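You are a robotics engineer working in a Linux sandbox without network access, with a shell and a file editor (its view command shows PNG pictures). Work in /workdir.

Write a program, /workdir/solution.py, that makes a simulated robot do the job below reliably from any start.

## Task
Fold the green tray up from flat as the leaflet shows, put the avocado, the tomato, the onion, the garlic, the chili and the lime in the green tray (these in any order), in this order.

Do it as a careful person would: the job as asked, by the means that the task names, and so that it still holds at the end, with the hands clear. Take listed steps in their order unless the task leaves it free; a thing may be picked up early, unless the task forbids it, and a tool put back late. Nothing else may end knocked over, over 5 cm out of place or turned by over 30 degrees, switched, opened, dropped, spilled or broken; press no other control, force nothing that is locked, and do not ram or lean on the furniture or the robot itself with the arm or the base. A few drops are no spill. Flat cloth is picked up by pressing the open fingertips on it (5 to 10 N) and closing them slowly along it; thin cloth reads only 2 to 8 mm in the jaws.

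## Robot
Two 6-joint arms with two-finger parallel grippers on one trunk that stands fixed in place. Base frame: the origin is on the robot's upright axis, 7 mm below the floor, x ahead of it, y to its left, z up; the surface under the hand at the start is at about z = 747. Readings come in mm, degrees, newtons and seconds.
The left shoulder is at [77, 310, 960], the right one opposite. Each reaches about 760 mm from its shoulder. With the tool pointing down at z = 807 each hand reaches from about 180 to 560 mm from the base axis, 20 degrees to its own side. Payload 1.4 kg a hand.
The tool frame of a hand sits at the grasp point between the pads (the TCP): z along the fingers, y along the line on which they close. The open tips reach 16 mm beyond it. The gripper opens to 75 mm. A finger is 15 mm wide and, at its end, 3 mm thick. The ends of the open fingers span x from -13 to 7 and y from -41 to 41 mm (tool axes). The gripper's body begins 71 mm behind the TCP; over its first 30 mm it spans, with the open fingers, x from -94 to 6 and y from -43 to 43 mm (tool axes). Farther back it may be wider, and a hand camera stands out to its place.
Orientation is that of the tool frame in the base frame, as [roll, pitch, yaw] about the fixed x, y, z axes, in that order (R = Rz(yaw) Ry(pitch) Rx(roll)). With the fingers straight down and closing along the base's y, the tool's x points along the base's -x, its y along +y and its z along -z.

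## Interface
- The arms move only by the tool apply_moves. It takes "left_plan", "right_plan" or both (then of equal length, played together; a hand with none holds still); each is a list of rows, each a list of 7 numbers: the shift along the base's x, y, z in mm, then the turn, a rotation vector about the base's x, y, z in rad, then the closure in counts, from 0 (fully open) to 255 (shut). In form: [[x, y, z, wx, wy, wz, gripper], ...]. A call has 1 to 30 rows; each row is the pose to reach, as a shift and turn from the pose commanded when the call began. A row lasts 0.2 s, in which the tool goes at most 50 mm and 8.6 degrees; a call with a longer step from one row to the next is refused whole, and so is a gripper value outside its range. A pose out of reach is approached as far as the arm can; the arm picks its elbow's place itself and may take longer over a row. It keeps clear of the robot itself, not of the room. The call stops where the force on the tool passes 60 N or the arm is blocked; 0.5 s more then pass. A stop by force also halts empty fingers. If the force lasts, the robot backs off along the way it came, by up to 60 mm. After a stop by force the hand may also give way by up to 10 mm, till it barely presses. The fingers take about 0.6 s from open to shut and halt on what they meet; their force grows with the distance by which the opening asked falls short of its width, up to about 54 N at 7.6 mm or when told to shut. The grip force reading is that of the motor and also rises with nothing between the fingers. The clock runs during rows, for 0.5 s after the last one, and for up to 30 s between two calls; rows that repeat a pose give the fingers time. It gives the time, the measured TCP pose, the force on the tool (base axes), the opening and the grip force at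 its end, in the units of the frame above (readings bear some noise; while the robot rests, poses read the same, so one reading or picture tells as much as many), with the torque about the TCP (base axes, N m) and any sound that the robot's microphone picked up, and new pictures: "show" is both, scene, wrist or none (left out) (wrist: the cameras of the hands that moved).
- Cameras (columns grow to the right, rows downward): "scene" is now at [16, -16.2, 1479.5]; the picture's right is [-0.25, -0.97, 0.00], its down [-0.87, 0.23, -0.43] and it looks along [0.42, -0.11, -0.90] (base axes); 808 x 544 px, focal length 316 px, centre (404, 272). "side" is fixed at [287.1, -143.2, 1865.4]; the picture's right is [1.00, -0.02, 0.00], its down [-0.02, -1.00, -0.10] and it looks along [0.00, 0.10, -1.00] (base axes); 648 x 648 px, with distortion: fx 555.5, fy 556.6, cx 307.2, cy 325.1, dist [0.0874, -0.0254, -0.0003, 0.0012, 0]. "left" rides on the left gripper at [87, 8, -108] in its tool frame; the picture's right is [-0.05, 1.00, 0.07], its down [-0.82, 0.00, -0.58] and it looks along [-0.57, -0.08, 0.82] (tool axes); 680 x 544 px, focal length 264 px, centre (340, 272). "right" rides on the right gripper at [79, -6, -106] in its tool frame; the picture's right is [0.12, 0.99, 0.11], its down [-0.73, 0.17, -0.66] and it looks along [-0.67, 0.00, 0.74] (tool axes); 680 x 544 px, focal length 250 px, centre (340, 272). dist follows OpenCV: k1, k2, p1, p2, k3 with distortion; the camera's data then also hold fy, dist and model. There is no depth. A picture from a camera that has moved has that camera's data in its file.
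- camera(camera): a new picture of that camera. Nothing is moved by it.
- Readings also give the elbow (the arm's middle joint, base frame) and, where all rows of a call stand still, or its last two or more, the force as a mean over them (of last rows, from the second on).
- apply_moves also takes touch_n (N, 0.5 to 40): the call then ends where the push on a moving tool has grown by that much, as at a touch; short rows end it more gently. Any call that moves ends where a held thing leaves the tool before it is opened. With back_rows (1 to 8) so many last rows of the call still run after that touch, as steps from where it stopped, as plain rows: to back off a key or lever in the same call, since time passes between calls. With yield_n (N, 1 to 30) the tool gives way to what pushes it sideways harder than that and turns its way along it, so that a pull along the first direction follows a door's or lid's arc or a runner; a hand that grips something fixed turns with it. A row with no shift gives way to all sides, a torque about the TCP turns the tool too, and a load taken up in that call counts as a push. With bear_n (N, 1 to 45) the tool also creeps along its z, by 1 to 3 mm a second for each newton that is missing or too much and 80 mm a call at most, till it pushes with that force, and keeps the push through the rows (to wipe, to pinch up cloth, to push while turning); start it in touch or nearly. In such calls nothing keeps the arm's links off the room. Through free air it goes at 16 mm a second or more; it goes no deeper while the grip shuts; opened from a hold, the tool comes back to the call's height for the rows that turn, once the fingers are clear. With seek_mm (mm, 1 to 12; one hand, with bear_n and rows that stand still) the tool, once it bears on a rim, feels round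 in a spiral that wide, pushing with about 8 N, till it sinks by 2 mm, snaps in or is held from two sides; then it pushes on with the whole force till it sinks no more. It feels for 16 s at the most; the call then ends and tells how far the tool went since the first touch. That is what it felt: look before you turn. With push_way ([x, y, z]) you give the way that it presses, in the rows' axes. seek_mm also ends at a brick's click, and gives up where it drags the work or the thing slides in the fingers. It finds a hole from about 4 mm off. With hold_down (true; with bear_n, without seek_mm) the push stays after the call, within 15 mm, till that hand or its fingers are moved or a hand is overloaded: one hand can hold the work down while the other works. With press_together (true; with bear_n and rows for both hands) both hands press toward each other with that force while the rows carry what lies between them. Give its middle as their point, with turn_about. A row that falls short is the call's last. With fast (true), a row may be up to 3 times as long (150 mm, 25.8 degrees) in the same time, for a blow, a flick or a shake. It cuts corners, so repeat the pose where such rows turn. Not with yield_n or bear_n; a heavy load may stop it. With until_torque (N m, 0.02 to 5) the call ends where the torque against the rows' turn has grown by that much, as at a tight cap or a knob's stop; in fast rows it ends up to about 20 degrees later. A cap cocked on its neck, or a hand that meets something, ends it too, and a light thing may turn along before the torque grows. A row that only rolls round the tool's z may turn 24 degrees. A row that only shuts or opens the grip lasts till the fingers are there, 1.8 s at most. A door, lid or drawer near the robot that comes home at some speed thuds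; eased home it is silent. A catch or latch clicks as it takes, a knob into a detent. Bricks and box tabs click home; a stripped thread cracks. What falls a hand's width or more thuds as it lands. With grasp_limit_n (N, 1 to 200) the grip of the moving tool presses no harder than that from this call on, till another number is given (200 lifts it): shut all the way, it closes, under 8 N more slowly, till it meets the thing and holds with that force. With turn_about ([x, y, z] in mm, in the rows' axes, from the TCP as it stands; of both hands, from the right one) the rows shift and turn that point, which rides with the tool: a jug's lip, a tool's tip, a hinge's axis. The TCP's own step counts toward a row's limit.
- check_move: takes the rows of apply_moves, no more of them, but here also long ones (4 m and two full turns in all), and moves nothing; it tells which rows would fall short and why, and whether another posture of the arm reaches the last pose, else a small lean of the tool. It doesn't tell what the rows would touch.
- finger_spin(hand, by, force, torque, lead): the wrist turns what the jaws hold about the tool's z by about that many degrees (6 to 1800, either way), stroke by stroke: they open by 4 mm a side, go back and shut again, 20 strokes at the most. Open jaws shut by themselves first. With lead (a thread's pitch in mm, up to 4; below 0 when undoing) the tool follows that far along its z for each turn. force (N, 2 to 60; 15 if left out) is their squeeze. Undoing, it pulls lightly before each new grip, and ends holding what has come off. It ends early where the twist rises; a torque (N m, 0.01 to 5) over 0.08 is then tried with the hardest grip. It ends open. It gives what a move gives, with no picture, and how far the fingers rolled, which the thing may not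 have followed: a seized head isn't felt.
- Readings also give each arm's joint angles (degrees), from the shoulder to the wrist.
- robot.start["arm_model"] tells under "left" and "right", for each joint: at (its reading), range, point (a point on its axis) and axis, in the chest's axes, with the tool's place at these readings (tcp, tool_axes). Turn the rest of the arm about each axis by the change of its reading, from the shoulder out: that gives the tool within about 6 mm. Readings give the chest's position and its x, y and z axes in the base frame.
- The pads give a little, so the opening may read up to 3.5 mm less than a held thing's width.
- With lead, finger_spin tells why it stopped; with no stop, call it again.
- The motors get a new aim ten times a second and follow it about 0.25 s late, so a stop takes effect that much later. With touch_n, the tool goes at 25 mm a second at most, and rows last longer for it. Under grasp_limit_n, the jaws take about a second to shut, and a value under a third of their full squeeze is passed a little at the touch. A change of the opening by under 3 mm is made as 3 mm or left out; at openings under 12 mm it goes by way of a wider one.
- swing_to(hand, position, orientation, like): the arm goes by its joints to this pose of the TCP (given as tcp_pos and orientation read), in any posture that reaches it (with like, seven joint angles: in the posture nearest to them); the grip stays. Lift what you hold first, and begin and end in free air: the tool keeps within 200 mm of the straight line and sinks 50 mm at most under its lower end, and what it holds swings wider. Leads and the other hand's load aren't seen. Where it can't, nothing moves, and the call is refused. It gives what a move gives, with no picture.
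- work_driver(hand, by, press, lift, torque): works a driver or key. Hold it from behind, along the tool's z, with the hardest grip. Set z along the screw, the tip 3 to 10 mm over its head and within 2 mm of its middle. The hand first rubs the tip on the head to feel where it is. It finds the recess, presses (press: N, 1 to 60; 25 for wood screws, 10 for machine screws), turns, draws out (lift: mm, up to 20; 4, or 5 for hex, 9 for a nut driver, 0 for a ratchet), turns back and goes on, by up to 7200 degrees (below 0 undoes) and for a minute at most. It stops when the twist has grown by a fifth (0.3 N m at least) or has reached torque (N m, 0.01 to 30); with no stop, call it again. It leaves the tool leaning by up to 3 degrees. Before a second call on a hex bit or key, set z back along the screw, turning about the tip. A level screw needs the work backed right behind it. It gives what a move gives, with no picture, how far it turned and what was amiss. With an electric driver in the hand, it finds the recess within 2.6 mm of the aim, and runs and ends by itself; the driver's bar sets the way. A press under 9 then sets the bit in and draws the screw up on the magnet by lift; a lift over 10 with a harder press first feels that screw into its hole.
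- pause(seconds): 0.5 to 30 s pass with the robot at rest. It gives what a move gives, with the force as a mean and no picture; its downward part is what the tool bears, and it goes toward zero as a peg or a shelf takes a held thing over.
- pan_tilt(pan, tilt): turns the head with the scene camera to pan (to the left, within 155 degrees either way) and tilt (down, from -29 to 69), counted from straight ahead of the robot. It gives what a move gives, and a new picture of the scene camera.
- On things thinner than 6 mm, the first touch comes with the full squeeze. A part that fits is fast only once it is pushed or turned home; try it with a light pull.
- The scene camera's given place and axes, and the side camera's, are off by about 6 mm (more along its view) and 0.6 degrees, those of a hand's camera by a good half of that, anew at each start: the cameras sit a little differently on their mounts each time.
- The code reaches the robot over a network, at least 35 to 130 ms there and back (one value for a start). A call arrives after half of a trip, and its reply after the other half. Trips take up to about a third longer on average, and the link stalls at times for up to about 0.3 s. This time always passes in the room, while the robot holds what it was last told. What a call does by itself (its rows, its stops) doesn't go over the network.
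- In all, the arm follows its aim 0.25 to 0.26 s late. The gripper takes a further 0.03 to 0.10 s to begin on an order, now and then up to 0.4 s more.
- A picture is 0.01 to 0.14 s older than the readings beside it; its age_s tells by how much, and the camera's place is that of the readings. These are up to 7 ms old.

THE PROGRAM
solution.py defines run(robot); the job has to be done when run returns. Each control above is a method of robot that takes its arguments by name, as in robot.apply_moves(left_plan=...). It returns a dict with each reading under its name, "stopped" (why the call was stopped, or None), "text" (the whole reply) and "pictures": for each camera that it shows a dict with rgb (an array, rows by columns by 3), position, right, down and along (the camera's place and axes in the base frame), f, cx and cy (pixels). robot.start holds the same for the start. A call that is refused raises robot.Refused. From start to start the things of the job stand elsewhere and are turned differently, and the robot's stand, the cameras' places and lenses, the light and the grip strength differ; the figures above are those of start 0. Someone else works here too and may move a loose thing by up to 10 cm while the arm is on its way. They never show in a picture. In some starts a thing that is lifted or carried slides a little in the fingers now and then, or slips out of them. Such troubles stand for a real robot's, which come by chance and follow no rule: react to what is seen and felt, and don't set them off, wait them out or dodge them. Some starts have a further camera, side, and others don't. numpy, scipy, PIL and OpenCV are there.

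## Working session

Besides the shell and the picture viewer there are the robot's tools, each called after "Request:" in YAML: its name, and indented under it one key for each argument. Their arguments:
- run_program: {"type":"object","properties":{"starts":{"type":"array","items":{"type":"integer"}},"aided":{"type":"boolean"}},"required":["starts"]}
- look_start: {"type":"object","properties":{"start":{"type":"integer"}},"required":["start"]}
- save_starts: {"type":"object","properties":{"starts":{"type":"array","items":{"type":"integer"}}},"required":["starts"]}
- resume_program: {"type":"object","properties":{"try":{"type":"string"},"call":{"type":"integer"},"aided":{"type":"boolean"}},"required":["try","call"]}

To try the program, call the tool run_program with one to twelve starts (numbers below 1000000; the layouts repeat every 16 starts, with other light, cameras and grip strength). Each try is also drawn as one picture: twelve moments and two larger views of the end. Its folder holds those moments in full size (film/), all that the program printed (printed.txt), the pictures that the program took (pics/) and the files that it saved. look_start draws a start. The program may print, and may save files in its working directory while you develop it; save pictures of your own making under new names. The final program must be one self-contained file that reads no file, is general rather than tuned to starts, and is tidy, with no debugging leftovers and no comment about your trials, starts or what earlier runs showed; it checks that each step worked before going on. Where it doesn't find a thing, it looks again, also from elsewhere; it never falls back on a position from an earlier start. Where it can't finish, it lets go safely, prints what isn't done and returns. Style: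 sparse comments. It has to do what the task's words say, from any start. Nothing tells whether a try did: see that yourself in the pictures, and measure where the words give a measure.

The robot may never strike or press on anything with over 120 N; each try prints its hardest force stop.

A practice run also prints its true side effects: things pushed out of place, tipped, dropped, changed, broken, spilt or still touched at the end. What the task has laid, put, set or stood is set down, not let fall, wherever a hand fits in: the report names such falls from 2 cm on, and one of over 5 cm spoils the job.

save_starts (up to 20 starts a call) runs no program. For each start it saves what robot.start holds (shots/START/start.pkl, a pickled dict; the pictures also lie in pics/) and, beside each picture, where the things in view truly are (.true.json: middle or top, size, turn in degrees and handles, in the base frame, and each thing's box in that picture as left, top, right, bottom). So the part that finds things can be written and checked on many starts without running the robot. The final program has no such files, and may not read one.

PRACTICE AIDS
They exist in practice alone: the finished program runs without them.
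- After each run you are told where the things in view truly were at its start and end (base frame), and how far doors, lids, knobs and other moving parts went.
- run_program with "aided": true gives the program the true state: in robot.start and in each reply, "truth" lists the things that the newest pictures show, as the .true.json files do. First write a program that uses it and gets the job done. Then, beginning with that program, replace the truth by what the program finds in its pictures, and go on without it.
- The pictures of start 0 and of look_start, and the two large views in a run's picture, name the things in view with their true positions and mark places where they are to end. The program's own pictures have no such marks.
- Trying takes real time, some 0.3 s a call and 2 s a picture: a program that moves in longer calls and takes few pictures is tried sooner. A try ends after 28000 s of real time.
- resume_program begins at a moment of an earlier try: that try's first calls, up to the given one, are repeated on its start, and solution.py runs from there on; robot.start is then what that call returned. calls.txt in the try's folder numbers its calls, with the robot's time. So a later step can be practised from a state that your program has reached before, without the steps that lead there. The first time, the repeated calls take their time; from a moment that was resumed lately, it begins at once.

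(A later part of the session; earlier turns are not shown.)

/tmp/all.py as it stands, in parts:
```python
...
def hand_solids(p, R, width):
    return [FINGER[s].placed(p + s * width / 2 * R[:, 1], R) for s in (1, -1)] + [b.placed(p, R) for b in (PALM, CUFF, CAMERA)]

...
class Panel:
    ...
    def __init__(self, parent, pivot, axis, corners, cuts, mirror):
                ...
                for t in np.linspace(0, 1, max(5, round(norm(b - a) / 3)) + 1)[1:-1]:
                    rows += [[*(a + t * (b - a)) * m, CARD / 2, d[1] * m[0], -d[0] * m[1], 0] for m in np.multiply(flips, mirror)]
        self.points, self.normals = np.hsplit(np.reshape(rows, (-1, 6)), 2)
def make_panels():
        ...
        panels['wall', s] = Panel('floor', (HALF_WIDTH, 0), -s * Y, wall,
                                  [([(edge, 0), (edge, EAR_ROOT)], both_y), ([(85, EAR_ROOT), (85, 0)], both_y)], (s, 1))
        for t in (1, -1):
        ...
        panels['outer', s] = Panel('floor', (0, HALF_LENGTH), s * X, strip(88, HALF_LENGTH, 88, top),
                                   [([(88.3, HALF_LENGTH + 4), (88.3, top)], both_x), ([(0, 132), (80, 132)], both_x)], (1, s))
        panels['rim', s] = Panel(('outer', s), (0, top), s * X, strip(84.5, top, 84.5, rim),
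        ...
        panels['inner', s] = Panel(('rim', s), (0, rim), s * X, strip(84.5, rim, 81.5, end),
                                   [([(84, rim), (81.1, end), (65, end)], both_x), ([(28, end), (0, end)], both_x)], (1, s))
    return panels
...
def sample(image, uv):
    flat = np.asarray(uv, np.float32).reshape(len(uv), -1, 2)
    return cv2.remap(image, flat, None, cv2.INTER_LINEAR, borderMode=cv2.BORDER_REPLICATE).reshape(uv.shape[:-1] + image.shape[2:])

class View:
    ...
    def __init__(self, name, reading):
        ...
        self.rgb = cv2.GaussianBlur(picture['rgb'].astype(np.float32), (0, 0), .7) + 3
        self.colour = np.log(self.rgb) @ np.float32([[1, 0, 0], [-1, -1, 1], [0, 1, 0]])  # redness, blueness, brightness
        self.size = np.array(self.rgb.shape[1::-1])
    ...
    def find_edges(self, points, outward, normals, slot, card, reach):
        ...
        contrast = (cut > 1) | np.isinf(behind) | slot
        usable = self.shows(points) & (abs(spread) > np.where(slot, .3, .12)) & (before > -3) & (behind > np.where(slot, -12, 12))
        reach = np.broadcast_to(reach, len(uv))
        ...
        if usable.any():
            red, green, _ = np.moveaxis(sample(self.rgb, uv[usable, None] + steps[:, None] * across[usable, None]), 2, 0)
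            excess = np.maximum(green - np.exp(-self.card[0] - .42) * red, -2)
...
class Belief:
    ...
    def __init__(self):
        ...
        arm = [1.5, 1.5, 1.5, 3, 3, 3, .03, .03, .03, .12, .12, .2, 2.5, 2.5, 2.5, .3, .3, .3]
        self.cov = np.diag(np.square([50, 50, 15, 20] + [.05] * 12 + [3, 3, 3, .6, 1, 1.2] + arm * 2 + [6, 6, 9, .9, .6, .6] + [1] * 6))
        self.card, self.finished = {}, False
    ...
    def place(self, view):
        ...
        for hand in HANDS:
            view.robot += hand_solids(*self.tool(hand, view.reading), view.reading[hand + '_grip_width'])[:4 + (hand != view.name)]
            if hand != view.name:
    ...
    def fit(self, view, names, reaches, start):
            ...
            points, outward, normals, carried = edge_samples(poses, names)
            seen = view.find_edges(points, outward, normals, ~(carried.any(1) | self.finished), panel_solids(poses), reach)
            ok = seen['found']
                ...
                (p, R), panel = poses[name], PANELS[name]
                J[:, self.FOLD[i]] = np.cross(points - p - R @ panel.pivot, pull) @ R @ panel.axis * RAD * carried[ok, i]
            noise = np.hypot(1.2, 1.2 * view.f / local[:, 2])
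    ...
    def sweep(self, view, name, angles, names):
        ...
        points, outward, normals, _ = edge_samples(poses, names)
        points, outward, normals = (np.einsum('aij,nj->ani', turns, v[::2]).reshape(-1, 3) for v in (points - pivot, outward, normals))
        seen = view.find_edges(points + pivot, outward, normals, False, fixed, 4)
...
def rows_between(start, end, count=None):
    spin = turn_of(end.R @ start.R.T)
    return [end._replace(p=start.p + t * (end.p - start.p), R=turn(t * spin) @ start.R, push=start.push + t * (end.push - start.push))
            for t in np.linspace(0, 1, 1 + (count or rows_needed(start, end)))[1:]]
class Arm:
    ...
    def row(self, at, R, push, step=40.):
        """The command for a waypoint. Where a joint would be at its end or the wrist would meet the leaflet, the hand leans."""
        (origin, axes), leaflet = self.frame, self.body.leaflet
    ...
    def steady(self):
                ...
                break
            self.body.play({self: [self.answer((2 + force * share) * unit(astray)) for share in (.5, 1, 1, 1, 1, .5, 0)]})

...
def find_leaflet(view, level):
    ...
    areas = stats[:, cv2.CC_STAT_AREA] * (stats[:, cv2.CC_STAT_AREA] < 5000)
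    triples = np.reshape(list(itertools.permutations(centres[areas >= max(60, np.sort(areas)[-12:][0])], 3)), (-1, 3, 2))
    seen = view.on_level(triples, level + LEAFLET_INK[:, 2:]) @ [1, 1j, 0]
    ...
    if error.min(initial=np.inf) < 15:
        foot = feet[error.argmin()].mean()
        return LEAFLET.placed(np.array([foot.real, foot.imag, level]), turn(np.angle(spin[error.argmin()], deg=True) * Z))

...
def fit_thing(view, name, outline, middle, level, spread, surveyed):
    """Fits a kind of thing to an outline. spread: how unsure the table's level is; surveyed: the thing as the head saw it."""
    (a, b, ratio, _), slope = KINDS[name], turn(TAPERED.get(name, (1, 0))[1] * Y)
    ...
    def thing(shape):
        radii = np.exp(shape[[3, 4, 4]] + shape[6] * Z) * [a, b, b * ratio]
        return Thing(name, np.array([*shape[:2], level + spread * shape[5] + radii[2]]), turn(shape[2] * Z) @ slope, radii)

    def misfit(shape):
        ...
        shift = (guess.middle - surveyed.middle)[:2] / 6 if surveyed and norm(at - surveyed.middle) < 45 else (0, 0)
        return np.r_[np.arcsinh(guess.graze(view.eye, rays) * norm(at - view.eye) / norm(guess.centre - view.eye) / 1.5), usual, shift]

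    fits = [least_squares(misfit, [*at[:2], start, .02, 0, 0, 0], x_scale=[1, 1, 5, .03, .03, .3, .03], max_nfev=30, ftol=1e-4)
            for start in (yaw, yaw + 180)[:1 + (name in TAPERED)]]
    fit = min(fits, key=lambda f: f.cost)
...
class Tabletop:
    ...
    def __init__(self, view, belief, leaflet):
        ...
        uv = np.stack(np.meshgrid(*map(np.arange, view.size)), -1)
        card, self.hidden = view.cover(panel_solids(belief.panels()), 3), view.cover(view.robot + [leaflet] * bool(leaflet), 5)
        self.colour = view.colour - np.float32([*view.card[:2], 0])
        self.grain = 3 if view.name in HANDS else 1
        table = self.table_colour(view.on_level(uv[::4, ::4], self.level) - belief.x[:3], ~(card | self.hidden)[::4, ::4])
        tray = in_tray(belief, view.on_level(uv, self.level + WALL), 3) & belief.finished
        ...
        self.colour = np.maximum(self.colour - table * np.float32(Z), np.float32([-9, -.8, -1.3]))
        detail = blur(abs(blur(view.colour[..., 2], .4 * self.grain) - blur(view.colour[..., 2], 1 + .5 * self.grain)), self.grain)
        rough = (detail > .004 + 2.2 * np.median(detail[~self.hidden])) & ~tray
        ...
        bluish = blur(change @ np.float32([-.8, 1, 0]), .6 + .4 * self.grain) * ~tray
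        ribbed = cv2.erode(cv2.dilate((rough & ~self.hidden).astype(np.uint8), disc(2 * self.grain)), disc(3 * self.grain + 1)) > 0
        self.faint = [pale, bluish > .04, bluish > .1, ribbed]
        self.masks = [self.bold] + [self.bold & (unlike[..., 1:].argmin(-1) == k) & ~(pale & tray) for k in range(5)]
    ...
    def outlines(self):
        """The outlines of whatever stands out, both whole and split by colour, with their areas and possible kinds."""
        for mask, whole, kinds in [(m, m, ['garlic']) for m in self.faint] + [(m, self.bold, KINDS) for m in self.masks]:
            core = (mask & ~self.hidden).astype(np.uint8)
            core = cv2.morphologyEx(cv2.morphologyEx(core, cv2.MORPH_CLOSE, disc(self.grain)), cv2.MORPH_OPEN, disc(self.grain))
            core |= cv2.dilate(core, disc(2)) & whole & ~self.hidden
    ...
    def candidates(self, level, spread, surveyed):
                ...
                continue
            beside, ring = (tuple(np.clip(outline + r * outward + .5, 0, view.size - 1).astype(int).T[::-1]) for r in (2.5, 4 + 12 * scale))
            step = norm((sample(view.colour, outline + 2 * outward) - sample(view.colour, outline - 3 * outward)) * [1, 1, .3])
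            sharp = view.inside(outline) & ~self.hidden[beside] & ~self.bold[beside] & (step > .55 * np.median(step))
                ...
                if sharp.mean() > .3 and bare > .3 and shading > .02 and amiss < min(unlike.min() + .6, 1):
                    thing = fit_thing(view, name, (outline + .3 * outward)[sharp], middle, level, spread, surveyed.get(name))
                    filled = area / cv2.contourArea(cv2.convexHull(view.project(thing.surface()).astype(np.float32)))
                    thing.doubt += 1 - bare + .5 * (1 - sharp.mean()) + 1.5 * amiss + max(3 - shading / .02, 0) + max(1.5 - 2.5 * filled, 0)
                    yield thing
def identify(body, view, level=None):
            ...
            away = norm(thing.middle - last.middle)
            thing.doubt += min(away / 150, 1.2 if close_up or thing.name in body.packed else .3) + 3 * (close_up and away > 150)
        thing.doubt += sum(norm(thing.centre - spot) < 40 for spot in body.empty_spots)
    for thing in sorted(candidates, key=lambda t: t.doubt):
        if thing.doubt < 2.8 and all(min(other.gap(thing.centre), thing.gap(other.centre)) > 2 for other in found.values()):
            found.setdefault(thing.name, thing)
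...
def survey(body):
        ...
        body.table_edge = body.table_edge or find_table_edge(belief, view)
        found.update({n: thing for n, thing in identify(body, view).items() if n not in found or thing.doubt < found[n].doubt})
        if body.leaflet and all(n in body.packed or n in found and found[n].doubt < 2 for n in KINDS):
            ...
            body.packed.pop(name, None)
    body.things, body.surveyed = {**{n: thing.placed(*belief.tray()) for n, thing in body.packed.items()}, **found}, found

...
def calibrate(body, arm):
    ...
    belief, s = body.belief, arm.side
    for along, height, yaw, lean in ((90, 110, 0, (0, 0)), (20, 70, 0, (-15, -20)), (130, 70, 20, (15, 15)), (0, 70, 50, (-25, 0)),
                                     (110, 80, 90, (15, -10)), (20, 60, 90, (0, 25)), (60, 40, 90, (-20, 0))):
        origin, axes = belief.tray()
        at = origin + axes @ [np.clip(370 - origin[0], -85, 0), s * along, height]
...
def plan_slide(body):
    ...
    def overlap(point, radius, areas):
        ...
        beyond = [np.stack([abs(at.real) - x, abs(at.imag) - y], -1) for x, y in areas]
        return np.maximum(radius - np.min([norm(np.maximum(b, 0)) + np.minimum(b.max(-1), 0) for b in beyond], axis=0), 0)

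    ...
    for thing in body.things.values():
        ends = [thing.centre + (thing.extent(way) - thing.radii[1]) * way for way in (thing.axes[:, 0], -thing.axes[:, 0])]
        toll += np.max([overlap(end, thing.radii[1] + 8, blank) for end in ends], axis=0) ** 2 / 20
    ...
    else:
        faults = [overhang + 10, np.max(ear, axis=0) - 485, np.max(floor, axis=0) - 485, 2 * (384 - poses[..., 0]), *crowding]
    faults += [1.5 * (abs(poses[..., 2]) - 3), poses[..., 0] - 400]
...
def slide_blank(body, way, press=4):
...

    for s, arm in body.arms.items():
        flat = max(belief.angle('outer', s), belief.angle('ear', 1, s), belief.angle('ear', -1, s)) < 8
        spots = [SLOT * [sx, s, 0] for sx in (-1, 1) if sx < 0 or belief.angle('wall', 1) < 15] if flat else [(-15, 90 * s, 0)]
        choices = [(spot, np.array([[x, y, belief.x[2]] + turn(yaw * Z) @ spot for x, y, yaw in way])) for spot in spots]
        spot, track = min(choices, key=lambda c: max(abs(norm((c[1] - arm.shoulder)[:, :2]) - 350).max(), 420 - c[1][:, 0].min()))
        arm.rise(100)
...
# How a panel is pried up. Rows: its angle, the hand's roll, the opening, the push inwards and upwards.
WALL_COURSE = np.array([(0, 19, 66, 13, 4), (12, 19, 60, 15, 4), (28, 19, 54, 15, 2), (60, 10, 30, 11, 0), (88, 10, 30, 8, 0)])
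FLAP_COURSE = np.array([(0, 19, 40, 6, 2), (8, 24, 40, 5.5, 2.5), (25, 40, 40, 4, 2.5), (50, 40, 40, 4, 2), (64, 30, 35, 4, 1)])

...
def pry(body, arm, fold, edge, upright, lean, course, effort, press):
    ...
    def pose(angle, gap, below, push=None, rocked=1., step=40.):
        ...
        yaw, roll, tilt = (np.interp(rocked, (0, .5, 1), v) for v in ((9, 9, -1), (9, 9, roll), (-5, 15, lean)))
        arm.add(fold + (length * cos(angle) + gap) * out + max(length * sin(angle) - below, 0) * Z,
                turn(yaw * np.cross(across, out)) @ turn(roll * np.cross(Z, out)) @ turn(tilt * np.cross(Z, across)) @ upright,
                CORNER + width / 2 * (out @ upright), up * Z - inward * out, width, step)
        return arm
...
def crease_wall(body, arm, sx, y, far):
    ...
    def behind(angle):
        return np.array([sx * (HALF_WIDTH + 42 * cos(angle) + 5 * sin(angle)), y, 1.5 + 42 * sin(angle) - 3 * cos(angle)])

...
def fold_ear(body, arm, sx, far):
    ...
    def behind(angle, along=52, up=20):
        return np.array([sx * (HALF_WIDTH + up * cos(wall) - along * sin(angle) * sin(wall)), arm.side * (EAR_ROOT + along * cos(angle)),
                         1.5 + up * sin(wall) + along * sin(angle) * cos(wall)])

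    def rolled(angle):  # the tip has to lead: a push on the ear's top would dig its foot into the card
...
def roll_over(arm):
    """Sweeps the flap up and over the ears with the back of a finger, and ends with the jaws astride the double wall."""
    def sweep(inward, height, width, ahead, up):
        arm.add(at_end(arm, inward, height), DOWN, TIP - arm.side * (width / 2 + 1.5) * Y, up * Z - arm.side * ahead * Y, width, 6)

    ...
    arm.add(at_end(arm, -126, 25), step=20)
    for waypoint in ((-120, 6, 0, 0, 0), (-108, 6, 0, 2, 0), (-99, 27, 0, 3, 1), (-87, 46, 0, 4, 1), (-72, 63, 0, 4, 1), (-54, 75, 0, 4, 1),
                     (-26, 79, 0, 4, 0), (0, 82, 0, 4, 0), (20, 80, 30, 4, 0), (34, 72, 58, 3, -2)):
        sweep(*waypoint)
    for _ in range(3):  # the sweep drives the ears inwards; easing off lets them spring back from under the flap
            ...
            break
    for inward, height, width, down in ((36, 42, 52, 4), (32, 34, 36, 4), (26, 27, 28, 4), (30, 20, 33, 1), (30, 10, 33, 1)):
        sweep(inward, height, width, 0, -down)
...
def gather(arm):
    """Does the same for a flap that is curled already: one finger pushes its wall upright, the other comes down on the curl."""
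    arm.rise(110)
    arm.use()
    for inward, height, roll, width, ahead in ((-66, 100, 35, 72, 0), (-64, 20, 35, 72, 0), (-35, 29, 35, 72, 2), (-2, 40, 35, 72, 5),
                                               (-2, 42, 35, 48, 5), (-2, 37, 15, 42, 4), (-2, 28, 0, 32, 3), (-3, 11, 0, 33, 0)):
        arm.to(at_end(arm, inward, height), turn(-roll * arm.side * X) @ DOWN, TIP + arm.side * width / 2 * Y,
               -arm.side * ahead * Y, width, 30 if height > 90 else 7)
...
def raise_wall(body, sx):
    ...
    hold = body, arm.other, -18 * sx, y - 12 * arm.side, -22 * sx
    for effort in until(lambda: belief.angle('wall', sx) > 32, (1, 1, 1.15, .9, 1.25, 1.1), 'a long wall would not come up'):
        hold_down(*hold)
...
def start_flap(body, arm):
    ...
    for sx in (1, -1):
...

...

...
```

View /workdir/view/a.png

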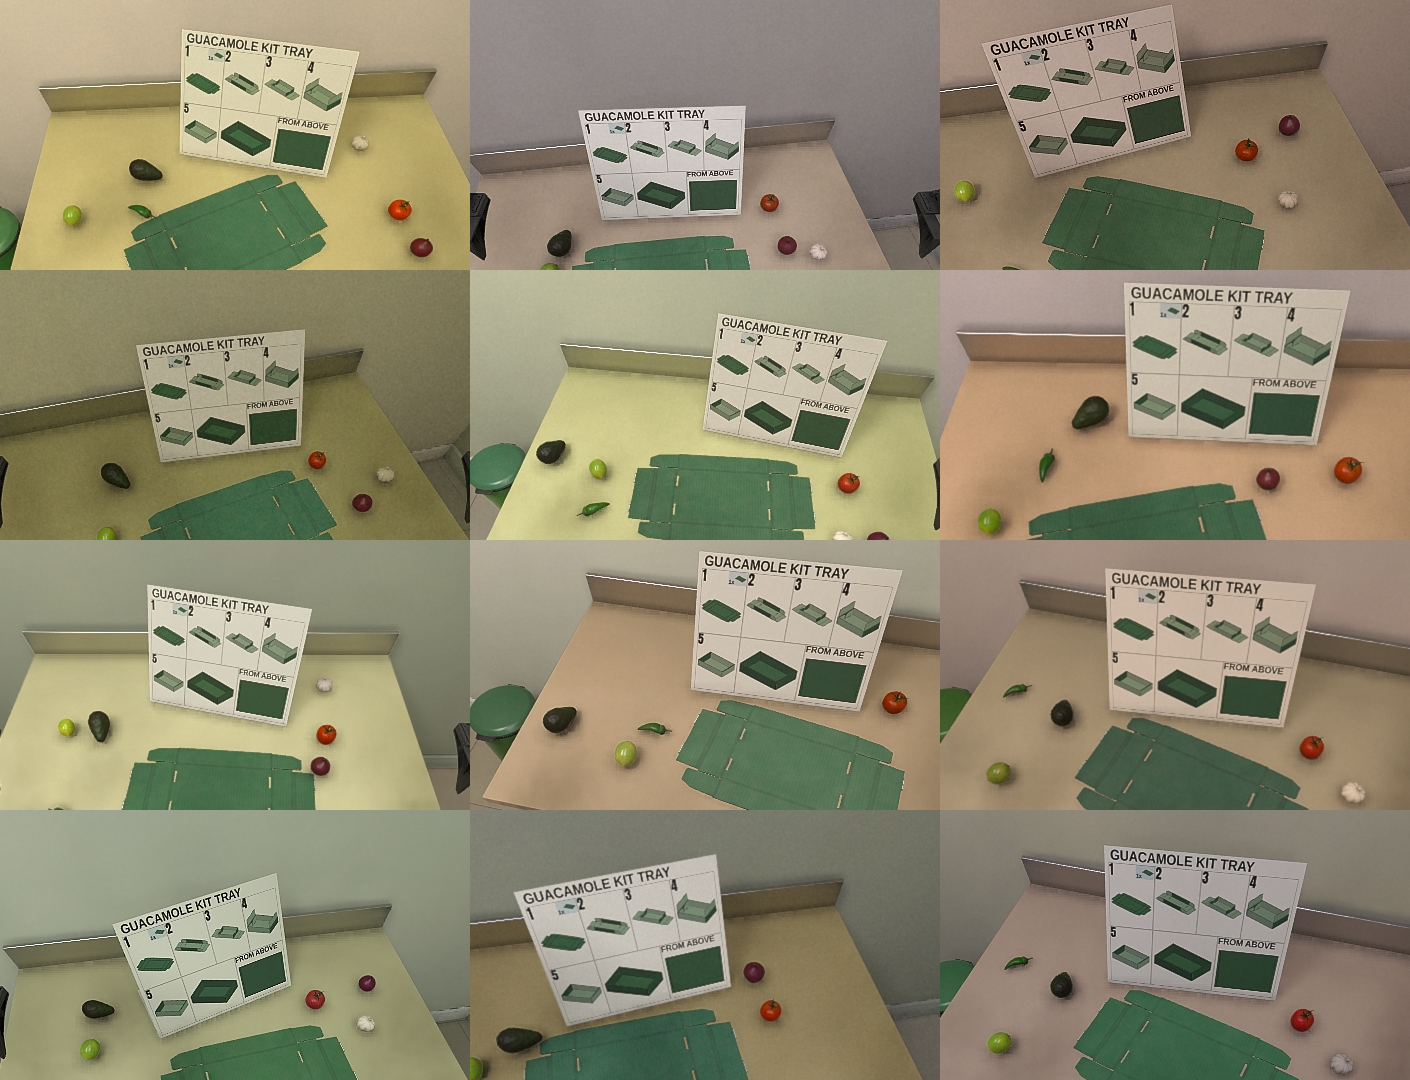

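```bash
cd /workdir && cat dev/ed.py && cat > dev/wrap.py <<'E'
import glob
# "§" marks a line break inside brackets (aligned with the bracket); "¶" starts a new statement at the same depth
E = [
("    return [FINGER[s].placed(p + s * width / 2 * R[:, 1], R) for s in (1, -1)] + [b.placed", "    fingers = [FINGER[s].placed(p + s * width / 2 * R[:, 1], R) for s in (1, -1)]¶return fingers + [b.placed"),
("-d[0] * m[1], 0] for m in", "-d[0] * m[1], 0]§for m in"),
("(edge, EAR_ROOT)], both_y), ([(85", "(edge, EAR_ROOT)], both_y),§([(85"),
("(88.3, top)], both_x), ([(0, 132)", "(88.3, top)], both_x),§([(0, 132)"),
("(65, end)], both_x), ([(28, end)", "(65, end)], both_x),§([(28, end)"),
("    return cv2.remap(image, flat, None, cv2.INTER_LINEAR, borderMode=cv2.BORDER_REPLICATE).reshape", "    values = cv2.remap(image, flat, None, cv2.INTER_LINEAR, borderMode=cv2.BORDER_REPLICATE)¶return values.reshape"),
("self.colour = np.log(self.rgb) @ np.float32([[1, 0, 0], [-1, -1, 1], [0, 1, 0]])  # redness, blueness, brightness", "channels = np.float32([[1, 0, 0], [-1, -1, 1], [0, 1, 0]])  # redness, blueness, brightness¶self.colour = np.log(self.rgb) @ channels"),
("np.where(slot, .3, .12)) & (before > -3)", "np.where(slot, .3, .12))¶usable &= (before > -3)"),
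("red, green, _ = np.moveaxis(sample(self.rgb, uv[usable, None] + steps[:, None] * across[usable, None]), 2, 0)", "profiles = sample(self.rgb, uv[usable, None] + steps[:, None] * across[usable, None])¶red, green, _ = np.moveaxis(profiles, 2, 0)"),
("self.cov = np.diag(np.square([50, 50, 15, 20] + [.05] * 12 + [3, 3, 3, .6, 1, 1.2] + arm * 2 + [6, 6, 9, .9, .6, .6] + [1] * 6))", "tray, trunk, head = [50, 50, 15, 20], [3, 3, 3, .6, 1, 1.2], [6, 6, 9, .9, .6, .6]¶self.cov = np.diag(np.square(tray + [.05] * 12 + trunk + arm * 2 + head + [1] * 6))"),
("view.robot += hand_solids(*self.tool(hand, view.reading), view.reading[hand + '_grip_width'])[:4 + (hand != view.name)]", "parts = hand_solids(*self.tool(hand, view.reading), view.reading[hand + '_grip_width'])¶view.robot += parts[:4 + (hand != view.name)]"),
("seen = view.find_edges(points, outward, normals, ~(carried.any(1) | self.finished), panel_solids", "slot = ~(carried.any(1) | self.finished)¶seen = view.find_edges(points, outward, normals, slot, panel_solids"),
("J[:, self.FOLD[i]] = np.cross(points - p - R @ panel.pivot, pull) @ R", "lever = points - p - R @ panel.pivot¶J[:, self.FOLD[i]] = np.cross(lever, pull) @ R"),
("v[::2]).reshape(-1, 3) for v in", "v[::2]).reshape(-1, 3)§for v in"),
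("R=turn(t * spin) @ start.R, push=start", "R=turn(t * spin) @ start.R,§push=start"),
('"""The command for a waypoint. Where a joint would be at its end or the wrist would meet the leaflet, the hand leans."""', '"""The command for a waypoint. The hand leans to keep the joints in range and the wrist off the leaflet."""'),
("self.body.play({self: [self.answer((2 + force * share) * unit(astray)) for share in (.5, 1, 1, 1, 1, .5, 0)]})", "pushes = [(2 + force * share) * unit(astray) for share in (.5, 1, 1, 1, 1, .5, 0)]¶self.body.play({self: [self.answer(push) for push in pushes]})"),
("triples = np.reshape(list(itertools.permutations(centres[areas >= max(60, np.sort(areas)[-12:][0])], 3)), (-1, 3, 2))", "largest = centres[areas >= max(60, np.sort(areas)[-12:][0])]¶triples = np.reshape(list(itertools.permutations(largest, 3)), (-1, 3, 2))"),
("        foot = feet[error.argmin()].mean()\n", "        foot, yaw = feet[error.argmin()].mean(), np.angle(spin[error.argmin()], deg=True)\n"),
("turn(np.angle(spin[error.argmin()], deg=True) * Z))", "turn(yaw * Z))"),
("\"\"\"Fits a kind of thing to an outline. spread: how unsure the table's level is; surveyed: the thing as the head saw it.\"\"\"", "\"\"\"Fits a kind of thing to an outline. spread: how unsure the level is; surveyed: the thing as the head saw it.\"\"\""),
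("return Thing(name, np.array([*shape[:2], level + spread * shape[5] + radii[2]]), turn(", "centre = np.array([*shape[:2], level + spread * shape[5] + radii[2]])¶return Thing(name, centre, turn("),
("return np.r_[np.arcsinh(guess.graze(view.eye, rays) * norm(at - view.eye) / norm(guess.centre - view.eye) / 1.5), usual, shift]", "misses = guess.graze(view.eye, rays) * norm(at - view.eye) / norm(guess.centre - view.eye)¶return np.r_[np.arcsinh(misses / 1.5), usual, shift]"),
("x_scale=[1, 1, 5, .03, .03, .3, .03], max_nfev=30, ftol=1e-4)\n            for start", "x_scale=[1, 1, 5, .03, .03, .3, .03],§max_nfev=30, ftol=1e-4) for start"),
("card, self.hidden = view.cover(panel_solids(belief.panels()), 3), view.cover(", "card = view.cover(panel_solids(belief.panels()), 3)¶self.hidden = view.cover("),
("table = self.table_colour(view.on_level(uv[::4, ::4], self.level) - belief.x[:3], ~", "spots = view.on_level(uv[::4, ::4], self.level) - belief.x[:3]¶table = self.table_colour(spots, ~"),
("detail = blur(abs(blur(view.colour[..., 2], .4 * self.grain) - blur(view.colour[..., 2], 1 + .5 * self.grain)), self.grain)", "light = view.colour[..., 2]¶detail = blur(abs(blur(light, .4 * self.grain) - blur(light, 1 + .5 * self.grain)), self.grain)"),
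("ribbed = cv2.erode(cv2.dilate((rough & ~self.hidden).astype(np.uint8), disc(2 * self.grain)), disc(3 * self.grain + 1)) > 0", "ribbed = cv2.dilate((rough & ~self.hidden).astype(np.uint8), disc(2 * self.grain))"),
("bluish > .1, ribbed]", "bluish > .1, cv2.erode(ribbed, disc(3 * self.grain + 1)) > 0]"),
("for mask, whole, kinds in [(m, m, ['garlic']) for m in self.faint] + [(m, self.bold, KINDS) for m in self.masks]:", "layers = [(m, m, ['garlic']) for m in self.faint] + [(m, self.bold, KINDS) for m in self.masks]¶for mask, whole, kinds in layers:"),
("core = cv2.morphologyEx(cv2.morphologyEx(core, cv2.MORPH_CLOSE, disc(self.grain)), cv2.MORPH_OPEN, disc(self.grain))", "for operation in (cv2.MORPH_CLOSE, cv2.MORPH_OPEN):¶    core = cv2.morphologyEx(core, operation, disc(self.grain))"),
(".astype(int).T[::-1]) for r in", ".astype(int).T[::-1])§for r in"),
("step = norm((sample(view.colour, outline + 2 * outward) - sample(view.colour, outline - 3 * outward)) * [1, 1, .3])", "outer, inner = (sample(view.colour, outline + r * outward) for r in (2, -3))¶step = norm((outer - inner) * [1, 1, .3])"),
("thing = fit_thing(view, name, (outline + .3 * outward)[sharp], middle,", "rim = (outline + .3 * outward)[sharp]¶thing = fit_thing(view, name, rim, middle,"),
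("1.5 * amiss + max(3 - shading", "1.5 * amiss¶thing.doubt += max(3 - shading"),
("else .3) + 3 * (close_up", "else .3)¶thing.doubt += 3 * (close_up"),
("if thing.doubt < 2.8 and all(min(other.gap(thing.centre), thing.gap(other.centre)) > 2 for other in found.values()):", "apart = all(min(other.gap(thing.centre), thing.gap(other.centre)) > 2 for other in found.values())¶if thing.doubt < 2.8 and apart:"),
("found.update({n: thing for n, thing in identify(body, view).items() if n not in found or thing.doubt < found[n].doubt})", "for name, thing in identify(body, view).items():¶    if name not in found or thing.doubt < found[name].doubt:¶        found[name] = thing"),
("body.things, body.surveyed = {**{n: thing.placed(*belief.tray()) for n, thing in body.packed.items()}, **found}, found", "body.things = {name: thing.placed(*belief.tray()) for name, thing in body.packed.items()} | found¶body.surveyed = found"),
("(130, 70, 20, (15, 15)), (0, 70, 50, (-25, 0)),\n                                     (110, 80, 90, (15, -10)), (20, 60, 90, (0, 25)), (60", "(130, 70, 20, (15, 15)),\n                                     (0, 70, 50, (-25, 0)), (110, 80, 90, (15, -10)), (20, 60, 90, (0, 25)),\n                                     (60"),
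("return np.maximum(radius - np.min([norm(np.maximum(b, 0)) + np.minimum(b.max(-1), 0) for b in beyond], axis=0), 0)", "gaps = [norm(np.maximum(b, 0)) + np.minimum(b.max(-1), 0) for b in beyond]¶return np.maximum(radius - np.min(gaps, axis=0), 0)"),
("ends = [thing.centre + (thing.extent(way) - thing.radii[1]) * way for way in (thing.axes[:, 0], -thing.axes[:, 0])]", "axis = thing.axes[:, 0]¶ends = [thing.centre + (thing.extent(way) - thing.radii[1]) * way for way in (axis, -axis)]"),
("2 * (384 - poses[..., 0]), *crowding]", "2 * (384 - poses[..., 0])]¶faults += crowding"),
("spots = [SLOT * [sx, s, 0] for sx in (-1, 1) if sx < 0 or belief.angle('wall', 1) < 15] if flat else [(-15, 90 * s, 0)]", "slots = [SLOT * [sx, s, 0] for sx in (-1, 1) if sx < 0 or belief.angle('wall', 1) < 15]"),
("for x, y, yaw in way])) for spot in spots]", "for x, y, yaw in way]))§for spot in (slots if flat else [(-15, 90 * s, 0)])]"),
("spot, track = min(choices, key=lambda c: max(abs(norm((c[1] - arm.shoulder)[:, :2]) - 350).max(), 420 - c[1][:, 0].min()))", "spot, track = min(choices, key=lambda choice: strain(arm, choice[1]))"),
("    for s, arm in body.arms.items():\n        flat =", "    def strain(arm, track):\n        return max(abs(norm((track - arm.shoulder)[:, :2]) - 350).max(), 420 - track[:, 0].min())\n\n    for s, arm in body.arms.items():\n        flat ="),
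("(28, 19, 54, 15, 2), (60", "(28, 19, 54, 15, 2),§(60"),
("(25, 40, 40, 4, 2.5), (50", "(25, 40, 40, 4, 2.5),§(50"),
("        arm.add(fold + (length * cos(angle) + gap) * out + max(length * sin(angle) - below, 0) * Z,\n                turn(yaw * np.cross(across, out)) @ turn(roll * np.cross(Z, out)) @ turn(tilt * np.cross(Z, across)) @ upright,\n", "        R = turn(yaw * np.cross(across, out)) @ turn(roll * np.cross(Z, out)) @ turn(tilt * np.cross(Z, across))\n        arm.add(fold + (length * cos(angle) + gap) * out + max(length * sin(angle) - below, 0) * Z, R @ upright,\n"),
("5 * sin(angle)), y, 1.5 + 42", "5 * sin(angle)), y,§1.5 + 42"),
("sin(wall)), arm.side * (EAR_ROOT + along * cos(angle)),\n                         1.5", "sin(wall)),\n                         arm.side * (EAR_ROOT + along * cos(angle)),\n                         1.5"),
("with the back of a finger, and ends with the jaws astride the double wall.", "with a finger's back, till the jaws are astride the double wall."),
("arm.add(at_end(arm, inward, height), DOWN, TIP - arm.side * (width / 2 + 1.5) * Y, up", "back = TIP - arm.side * (width / 2 + 1.5) * Y¶arm.add(at_end(arm, inward, height), DOWN, back, up"),
("(-87, 46, 0, 4, 1), (-72, 63, 0, 4, 1), (-54, 75, 0, 4, 1),\n                     (-26, 79, 0, 4, 0), (0, 82, 0, 4, 0), (20", "(-87, 46, 0, 4, 1),\n                     (-72, 63, 0, 4, 1), (-54, 75, 0, 4, 1), (-26, 79, 0, 4, 0), (0, 82, 0, 4, 0),\n                     (20"),
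("(26, 27, 28, 4), (30, 20", "(26, 27, 28, 4),§(30, 20"),
("Does the same for a flap that is curled already: one finger pushes its wall upright, the other comes down on the curl.", "Does the same for a curled flap: one finger pushes its wall upright, the other comes down on the curl."),
("(-35, 29, 35, 72, 2), (-2, 40, 35, 72, 5),\n                                               (-2, 42, 35, 48, 5), (-2, 37, 15, 42, 4), (-2, 28", "(-35, 29, 35, 72, 2),\n                                               (-2, 40, 35, 72, 5), (-2, 42, 35, 48, 5), (-2, 37, 15, 42, 4),\n                                               (-2, 28"),
("(1, 1, 1.15, .9, 1.25, 1.1), 'a long", "(1, 1, 1.15, .9, 1.25, 1.1),§'a long"),
("(5, 3, 7, 1, 5), 'an end", "(5, 3, 7, 1, 5),§'an end"),
("(140, 150, 158), 'an ear", "(140, 150, 158),§'an ear"),
("R, frame)) for at, R in poses)", "R, frame))§for at, R in poses)"),
("10) * 4 + crowded(hand_gap(shape, p, R, points), 10)\n                    + crowded(arm", "10) * 4\n                    + crowded(hand_gap(shape, p, R, points), 10) + crowded(arm"),
("25) / 2 + 40 * np.mean", "25) / 2¶cost += 40 * np.mean"),
("+ dip / 3 - (arm.side * places", "+ dip / 3¶costs -= (arm.side * places"),
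("hold = plan_grasp(body, arm, Thing(self.name, thing.centre, turn(swivel * Z) @ thing.axes, thing.radii), like)", "turned = Thing(self.name, thing.centre, turn(swivel * Z) @ thing.axes, thing.radii)¶hold = plan_grasp(body, arm, turned, like)"),
("self.thing = self.thing.placed(((self.felt_level or body.belief.x[2]) + self", "level = self.felt_level or body.belief.x[2]¶self.thing = self.thing.placed((level + self"),
("pivot, behind = np.r_[thing.middle[:2], self.body.belief.x[2] + 4] - .3 * along, unit(", "pivot = np.r_[thing.middle[:2], self.body.belief.x[2] + 4] - .3 * along¶behind = unit("),
("squared = turn(np.cross(held.axes[:, 0], unit(held.axes[:, 0] * [1, 0, 1])) / RAD * (self.name in TAPERED))  # by the jaws", "axis = held.axes[:, 0]¶squared = turn(np.cross(axis, unit(axis * [1, 0, 1])) / RAD * (self.name in TAPERED))  # by the jaws"),
("body.things.items() if name not in body.packed and tries", "body.things.items()§if name not in body.packed and tries"),
("(not body.belief.finished) + ['packing", "(not body.belief.finished)¶undone += ['packing"),
]
src = {f: open(f).read() for f in sorted(glob.glob('/workdir/src/*.py'))}
for a, b in E:
    hit = [f for f in src if a in src[f]]
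    assert len(hit) == 1 and src[hit[0]].count(a) == 1, (a, hit)
    src[hit[0]] = src[hit[0]].replace(a, b)
for f, s in src.items():
    out = []
    for l in s.split('\n'):
        ind = ' ' * (len(l) - len(l.lstrip()))
        if '§' in l:
            a, b = l.split('§'); st = []
            for i, c in enumerate(a):
                if c in '([{': st.append(i)
                if c in ')]}': st.pop()
            l = a + '\n' + ' ' * (st[-1] + 1) + b
        out.append(l.replace('¶', '\n' + ind))
    open(f, 'w').write('\n'.join(out))
E
python3 dev/wrap.py && cat src/*.py > /tmp/all.py && python3 -c "
import ast;ast.parse(open('/tmp/all.py').read())" && awk 'length>120' /tmp/all.py; wc -l /tmp/all.py; diff -r src_114 src | grep '^>' | cut -c1-140
```

```text
def sub(f, a, b):
    f = '/workdir/src/' + f; s = open(f).read(); assert s.count(a) == 1, (f, a, s.count(a)); open(f, 'w').write(s.replace(a, b))
1905 /tmp/all.py
>     fingers = [FINGER[s].placed(p + s * width / 2 * R[:, 1], R) for s in (1, -1)]
>     return fingers + [b.placed(p, R) for b in (PALM, CUFF, CAMERA)]
>                     rows += [[*(a + t * (b - a)) * m, CARD / 2, d[1] * m[0], -d[0] * m[1], 0]
>                              for m in np.multiply(flips, mirror)]
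>                                   [([(edge, 0), (edge, EAR_ROOT)], both_y),
>                                    ([(85, EAR_ROOT), (85, 0)], both_y)], (s, 1))
>                                    [([(88.3, HALF_LENGTH + 4), (88.3, top)], both_x),
>                                     ([(0, 132), (80, 132)], both_x)], (1, s))
>                                    [([(84, rim), (81.1, end), (65, end)], both_x),
>                                     ([(28, end), (0, end)], both_x)], (1, s))
>     values = cv2.remap(image, flat, None, cv2.INTER_LINEAR, borderMode=cv2.BORDER_REPLICATE)
>     return values.reshape(uv.shape[:-1] + image.shape[2:])
>         channels = np.float32([[1, 0, 0], [-1, -1, 1], [0, 1, 0]])  # redness, blueness, brightness
>         self.colour = np.log(self.rgb) @ channels
>         usable = self.shows(points) & (abs(spread) > np.where(slot, .3, .12))
>         usable &= (before > -3) & (behind > np.where(slot, -12, 12))
>             profiles = sample(self.rgb, uv[usable, None] + steps[:, None] * across[usable, None])
>             red, green, _ = np.moveaxis(profiles, 2, 0)
>         tray, trunk, head = [50, 50, 15, 20], [3, 3, 3, .6, 1, 1.2], [6, 6, 9, .9, .6, .6]
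>         self.cov = np.diag(np.square(tray + [.05] * 12 + trunk + arm * 2 + head + [1] * 6))
>             parts = hand_solids(*self.tool(hand, view.reading), view.reading[hand + '_grip_width'])
>             view.robot += parts[:4 + (hand != view.name)]
>             slot = ~(carried.any(1) | self.finished)
>             seen = view.find_edges(points, outward, normals, slot, panel_solids(poses), reach)
>                 lever = points - p - R @ panel.pivot
>                 J[:, self.FOLD[i]] = np.cross(lever, pull) @ R @ panel.axis * RAD * carried[ok, i]
>         points, outward, normals = (np.einsum('aij,nj->ani', turns, v[::2]).reshape(-1, 3)
>                                     for v in (points - pivot, outward, normals))
>     return [end._replace(p=start.p + t * (end.p - start.p), R=turn(t * spin) @ start.R,
>                          push=start.push + t * (end.push - start.push))
>         """The command for a waypoint. The hand leans to keep the joints in range and the wrist off the leaflet."""
>             pushes = [(2 + force * share) * unit(astray) for share in (.5, 1, 1, 1, 1, .5, 0)]
>             self.body.play({self: [self.answer(push) for push in pushes]})
>     largest = centres[areas >= max(60, np.sort(areas)[-12:][0])]
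>     triples = np.reshape(list(itertools.permutations(largest, 3)), (-1, 3, 2))
>         foot, yaw = feet[error.argmin()].mean(), np.angle(spin[error.argmin()], deg=True)
>         return LEAFLET.placed(np.array([foot.real, foot.imag, level]), turn(yaw * Z))
>     """Fits a kind of thing to an outline. spread: how unsure the level is; surveyed: the thing as the head saw it."""
>         centre = np.array([*shape[:2], level + spread * shape[5] + radii[2]])
>         return Thing(name, centre, turn(shape[2] * Z) @ slope, radii)
>         misses = guess.graze(view.eye, rays) * norm(at - view.eye) / norm(guess.centre - view.eye)
>         return np.r_[np.arcsinh(misses / 1.5), usual, shift]
>     fits = [least_squares(misfit, [*at[:2], start, .02, 0, 0, 0], x_scale=[1, 1, 5, .03, .03, .3, .03],
>                           max_nfev=30, ftol=1e-4) for start in (yaw, yaw + 180)[:1 + (name in TAPERED)]]
>         card = view.cover(panel_solids(belief.panels()), 3)
>         self.hidden = view.cover(view.robot + [leaflet] * bool(leaflet), 5)
>         spots = view.on_level(uv[::4, ::4], self.level) - belief.x[:3]
>         table = self.table_colour(spots, ~(card | self.hidden)[::4, ::4])
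>         light = view.colour[..., 2]
>         detail = blur(abs(blur(light, .4 * self.grain) - blur(light, 1 + .5 * self.grain)), self.grain)
>         ribbed = cv2.dilate((rough & ~self.hidden).astype(np.uint8), disc(2 * self.grain))
>         self.faint = [pale, bluish > .04, bluish > .1, cv2.erode(ribbed, disc(3 * self.grain + 1)) > 0]
>         layers = [(m, m, ['garlic']) for m in self.faint] + [(m, self.bold, KINDS) for m in self.masks]
>         for mask, whole, kinds in layers:
>             for operation in (cv2.MORPH_CLOSE, cv2.MORPH_OPEN):
>                 core = cv2.morphologyEx(core, operation, disc(self.grain))
>             beside, ring = (tuple(np.clip(outline + r * outward + .5, 0, view.size - 1).astype(int).T[::-1])
>                             for r in (2.5, 4 + 12 * scale))
>             outer, inner = (sample(view.colour, outline + r * outward) for r in (2, -3))
>             step = norm((outer - inner) * [1, 1, .3])
>                     rim = (outline + .3 * outward)[sharp]
>                     thing = fit_thing(view, name, rim, middle, level, spread, surveyed.get(name))
>                     thing.doubt += 1 - bare + .5 * (1 - sharp.mean()) + 1.5 * amiss
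>                     thing.doubt += max(3 - shading / .02, 0) + max(1.5 - 2.5 * filled, 0)
>             thing.doubt += min(away / 150, 1.2 if close_up or thing.name in body.packed else .3)
>             thing.doubt += 3 * (close_up and away > 150)
>         apart = all(min(other.gap(thing.centre), thing.gap(other.centre)) > 2 for other in found.values())
>         if thing.doubt < 2.8 and apart:
>         for name, thing in identify(body, view).items():
>             if name not in found or thing.doubt < found[name].doubt:
>                 found[name] = thing
>     body.things = {name: thing.placed(*belief.tray()) for name, thing in body.packed.items()} | found
>     body.surveyed = found
>     for along, height, yaw, lean in ((90, 110, 0, (0, 0)), (20, 70, 0, (-15, -20)), (130, 70, 20, (15, 15)),
>                                      (0, 70, 50, (-25, 0)), (110, 80, 90, (15, -10)), (20, 60, 90, (0, 25)),
>                                      (60, 40, 90, (-20, 0))):
>         gaps = [norm(np.maximum(b, 0)) + np.minimum(b.max(-1), 0) for b in beyond]
>         return np.maximum(radius - np.min(gaps, axis=0), 0)
>         axis = thing.axes[:, 0]
>         ends = [thing.centre + (thing.extent(way) - thing.radii[1]) * way for way in (axis, -axis)]
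>         faults = [overhang + 10, np.max(ear, axis=0) - 485, np.max(floor, axis=0) - 485, 2 * (384 - poses[..., 0])]
>         faults += crowding
>     def strain(arm, track):
>         return max(abs(norm((track - arm.shoulder)[:, :2]) - 350).max(), 420 - track[:, 0].min())
> 
>         slots = [SLOT * [sx, s, 0] for sx in (-1, 1) if sx < 0 or belief.angle('wall', 1) < 15]
>         choices = [(spot, np.array([[x, y, belief.x[2]] + turn(yaw * Z) @ spot for x, y, yaw in way]))
>                    for spot in (slots if flat else [(-15, 90 * s, 0)])]
>         spot, track = min(choices, key=lambda choice: strain(arm, choice[1]))
> WALL_COURSE = np.array([(0, 19, 66, 13, 4), (12, 19, 60, 15, 4), (28, 19, 54, 15, 2),
>                         (60, 10, 30, 11, 0), (88, 10, 30, 8, 0)])
> FLAP_COURSE = np.array([(0, 19, 40, 6, 2), (8, 24, 40, 5.5, 2.5), (25, 40, 40, 4, 2.5),
>                         (50, 40, 40, 4, 2), (64, 30, 35, 4, 1)])
>         R = turn(yaw * np.cross(across, out)) @ turn(roll * np.cross(Z, out)) @ turn(tilt * np.cross(Z, across))
>         arm.add(fold + (length * cos(angle) + gap) * out + max(length * sin(angle) - below, 0) * Z, R @ upright,
>         return np.array([sx * (HALF_WIDTH + 42 * cos(angle) + 5 * sin(angle)), y,
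>                          1.5 + 42 * sin(angle) - 3 * cos(angle)])
>         return np.array([sx * (HALF_WIDTH + up * cos(wall) - along * sin(angle) * sin(wall)),
>                          arm.side * (EAR_ROOT + along * cos(angle)),
>     """Sweeps the flap up and over the ears with a finger's back, till the jaws are astride the double wall."""
>         back = TIP - arm.side * (width / 2 + 1.5) * Y
>         arm.add(at_end(arm, inward, height), DOWN, back, up * Z - arm.side * ahead * Y, width, 6)
>     for waypoint in ((-120, 6, 0, 0, 0), (-108, 6, 0, 2, 0), (-99, 27, 0, 3, 1), (-87, 46, 0, 4, 1),
>                      (-72, 63, 0, 4, 1), (-54, 75, 0, 4, 1), (-26, 79, 0, 4, 0), (0, 82, 0, 4, 0),
>                      (20, 80, 30, 4, 0), (34, 72, 58, 3, -2)):
>     for inward, height, width, down in ((36, 42, 52, 4), (32, 34, 36, 4), (26, 27, 28, 4),
>                                         (30, 20, 33, 1), (30, 10, 33, 1)):
>     """Does the same for a curled flap: one finger pushes its wall upright, the other comes down on the curl."""
>     for inward, height, roll, width, ahead in ((-66, 100, 35, 72, 0), (-64, 20, 35, 72, 0), (-35, 29, 35, 72, 2),
>                                                (-2, 40, 35, 72, 5), (-2, 42, 35, 48, 5), (-2, 37, 15, 42, 4),
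>                                                (-2, 28, 0, 32, 3), (-3, 11, 0, 33, 0)):
>     for effort in until(lambda: belief.angle('wall', sx) > 32, (1, 1, 1.15, .9, 1.25, 1.1),
>                         'a long wall would not come up'):
>     for press in until(lambda: body.belief.angle('outer', arm.side) > 8, (5, 3, 7, 1, 5),
>                        'an end flap would not come up'):
>         for depth in until(lambda: body.belief.angle('ear', sx, arm.side) > 72, (140, 150, 158),
>                            'an ear does not stay in'):
>     return min(min(body.leaflet.gap(at + hand @ R.T).min(), hand_gap(shape, at - R @ hold.point, R, frame))
>                for at, R in poses)
>                     + crowded(hand_gap(shape[:2], p, R, thing.surface()), 10) * 4
>                     + crowded(hand_gap(shape, p, R, points), 10) + crowded(arm.joints(p, R, 0 * Z)[1], 12))
>                 cost += crowded(leaflet_gap(body, arm, hold, shape), 25) / 2
>                 cost += 40 * np.mean(DECK.entry(eye, thing.surface() - eye, 5) < 1)
>         costs = (np.maximum(10 - np.array(gaps), 0) ** 2).sum(0) / 8 + lean / 5 + dip / 3
>         costs -= (arm.side * places[:, 1] + abs(places[:, 0])) / 12
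>             turned = Thing(self.name, thing.centre, turn(swivel * Z) @ thing.axes, thing.radii)
>             hold = plan_grasp(body, arm, turned, like)
>         level = self.felt_level or body.belief.x[2]
>         self.thing = self.thing.placed((level + self.thing.radii[2] - self.thing.centre[2]) * Z)
>         pivot = np.r_[thing.middle[:2], self.body.belief.x[2] + 4] - .3 * along
>         behind = unit(self.swivel * np.cross(along, Z))
>         axis = held.axes[:, 0]
>         squared = turn(np.cross(axis, unit(axis * [1, 0, 1])) / RAD * (self.name in TAPERED))  # by the jaws
>         errands = [Errand(body, thing) for name, thing in body.things.items()
>                    if name not in body.packed and tries[name] < 6]
>     undone = ['folding the tray'] * (not body.belief.finished)
>     undone += ['packing the ' + name for name in KINDS if name not in body.packed]
```

```bash
cd /workdir && cat src/*.py > solution.py && python3 -c "
import ast,builtins
t=ast.parse(open('solution.py').read())
loads={n.id for n in ast.walk(t) if isinstance(n,ast.Name) and isinstance(n.ctx,ast.Load)}|{n.attr for n in ast.walk(t) if isinstance(n,ast.Attribute) and isinstance(n.ctx,ast.Load)}
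defs={n.name for n in ast.walk(t) if isinstance(n,(ast.FunctionDef,ast.ClassDef))}|{n.id for n in ast.walk(t) if isinstance(n,ast.Name) and isinstance(n.ctx,ast.Store)}|{n.attr for n in ast.walk(t) if isinstance(n,ast.Attribute) and isinstance(n.ctx,ast.Store)}|{a.arg for a in ast.walk(t) if isinstance(a,ast.arg)}
print('unused',defs-loads)
import solution" && rm -rf __pycache__ && cp -r src src_115 && df -h /workdir | tail -1
```

```text
unused {'__gt__', '__init__', '_'}
/dev/vda        252G   12G   70G  15% /
```

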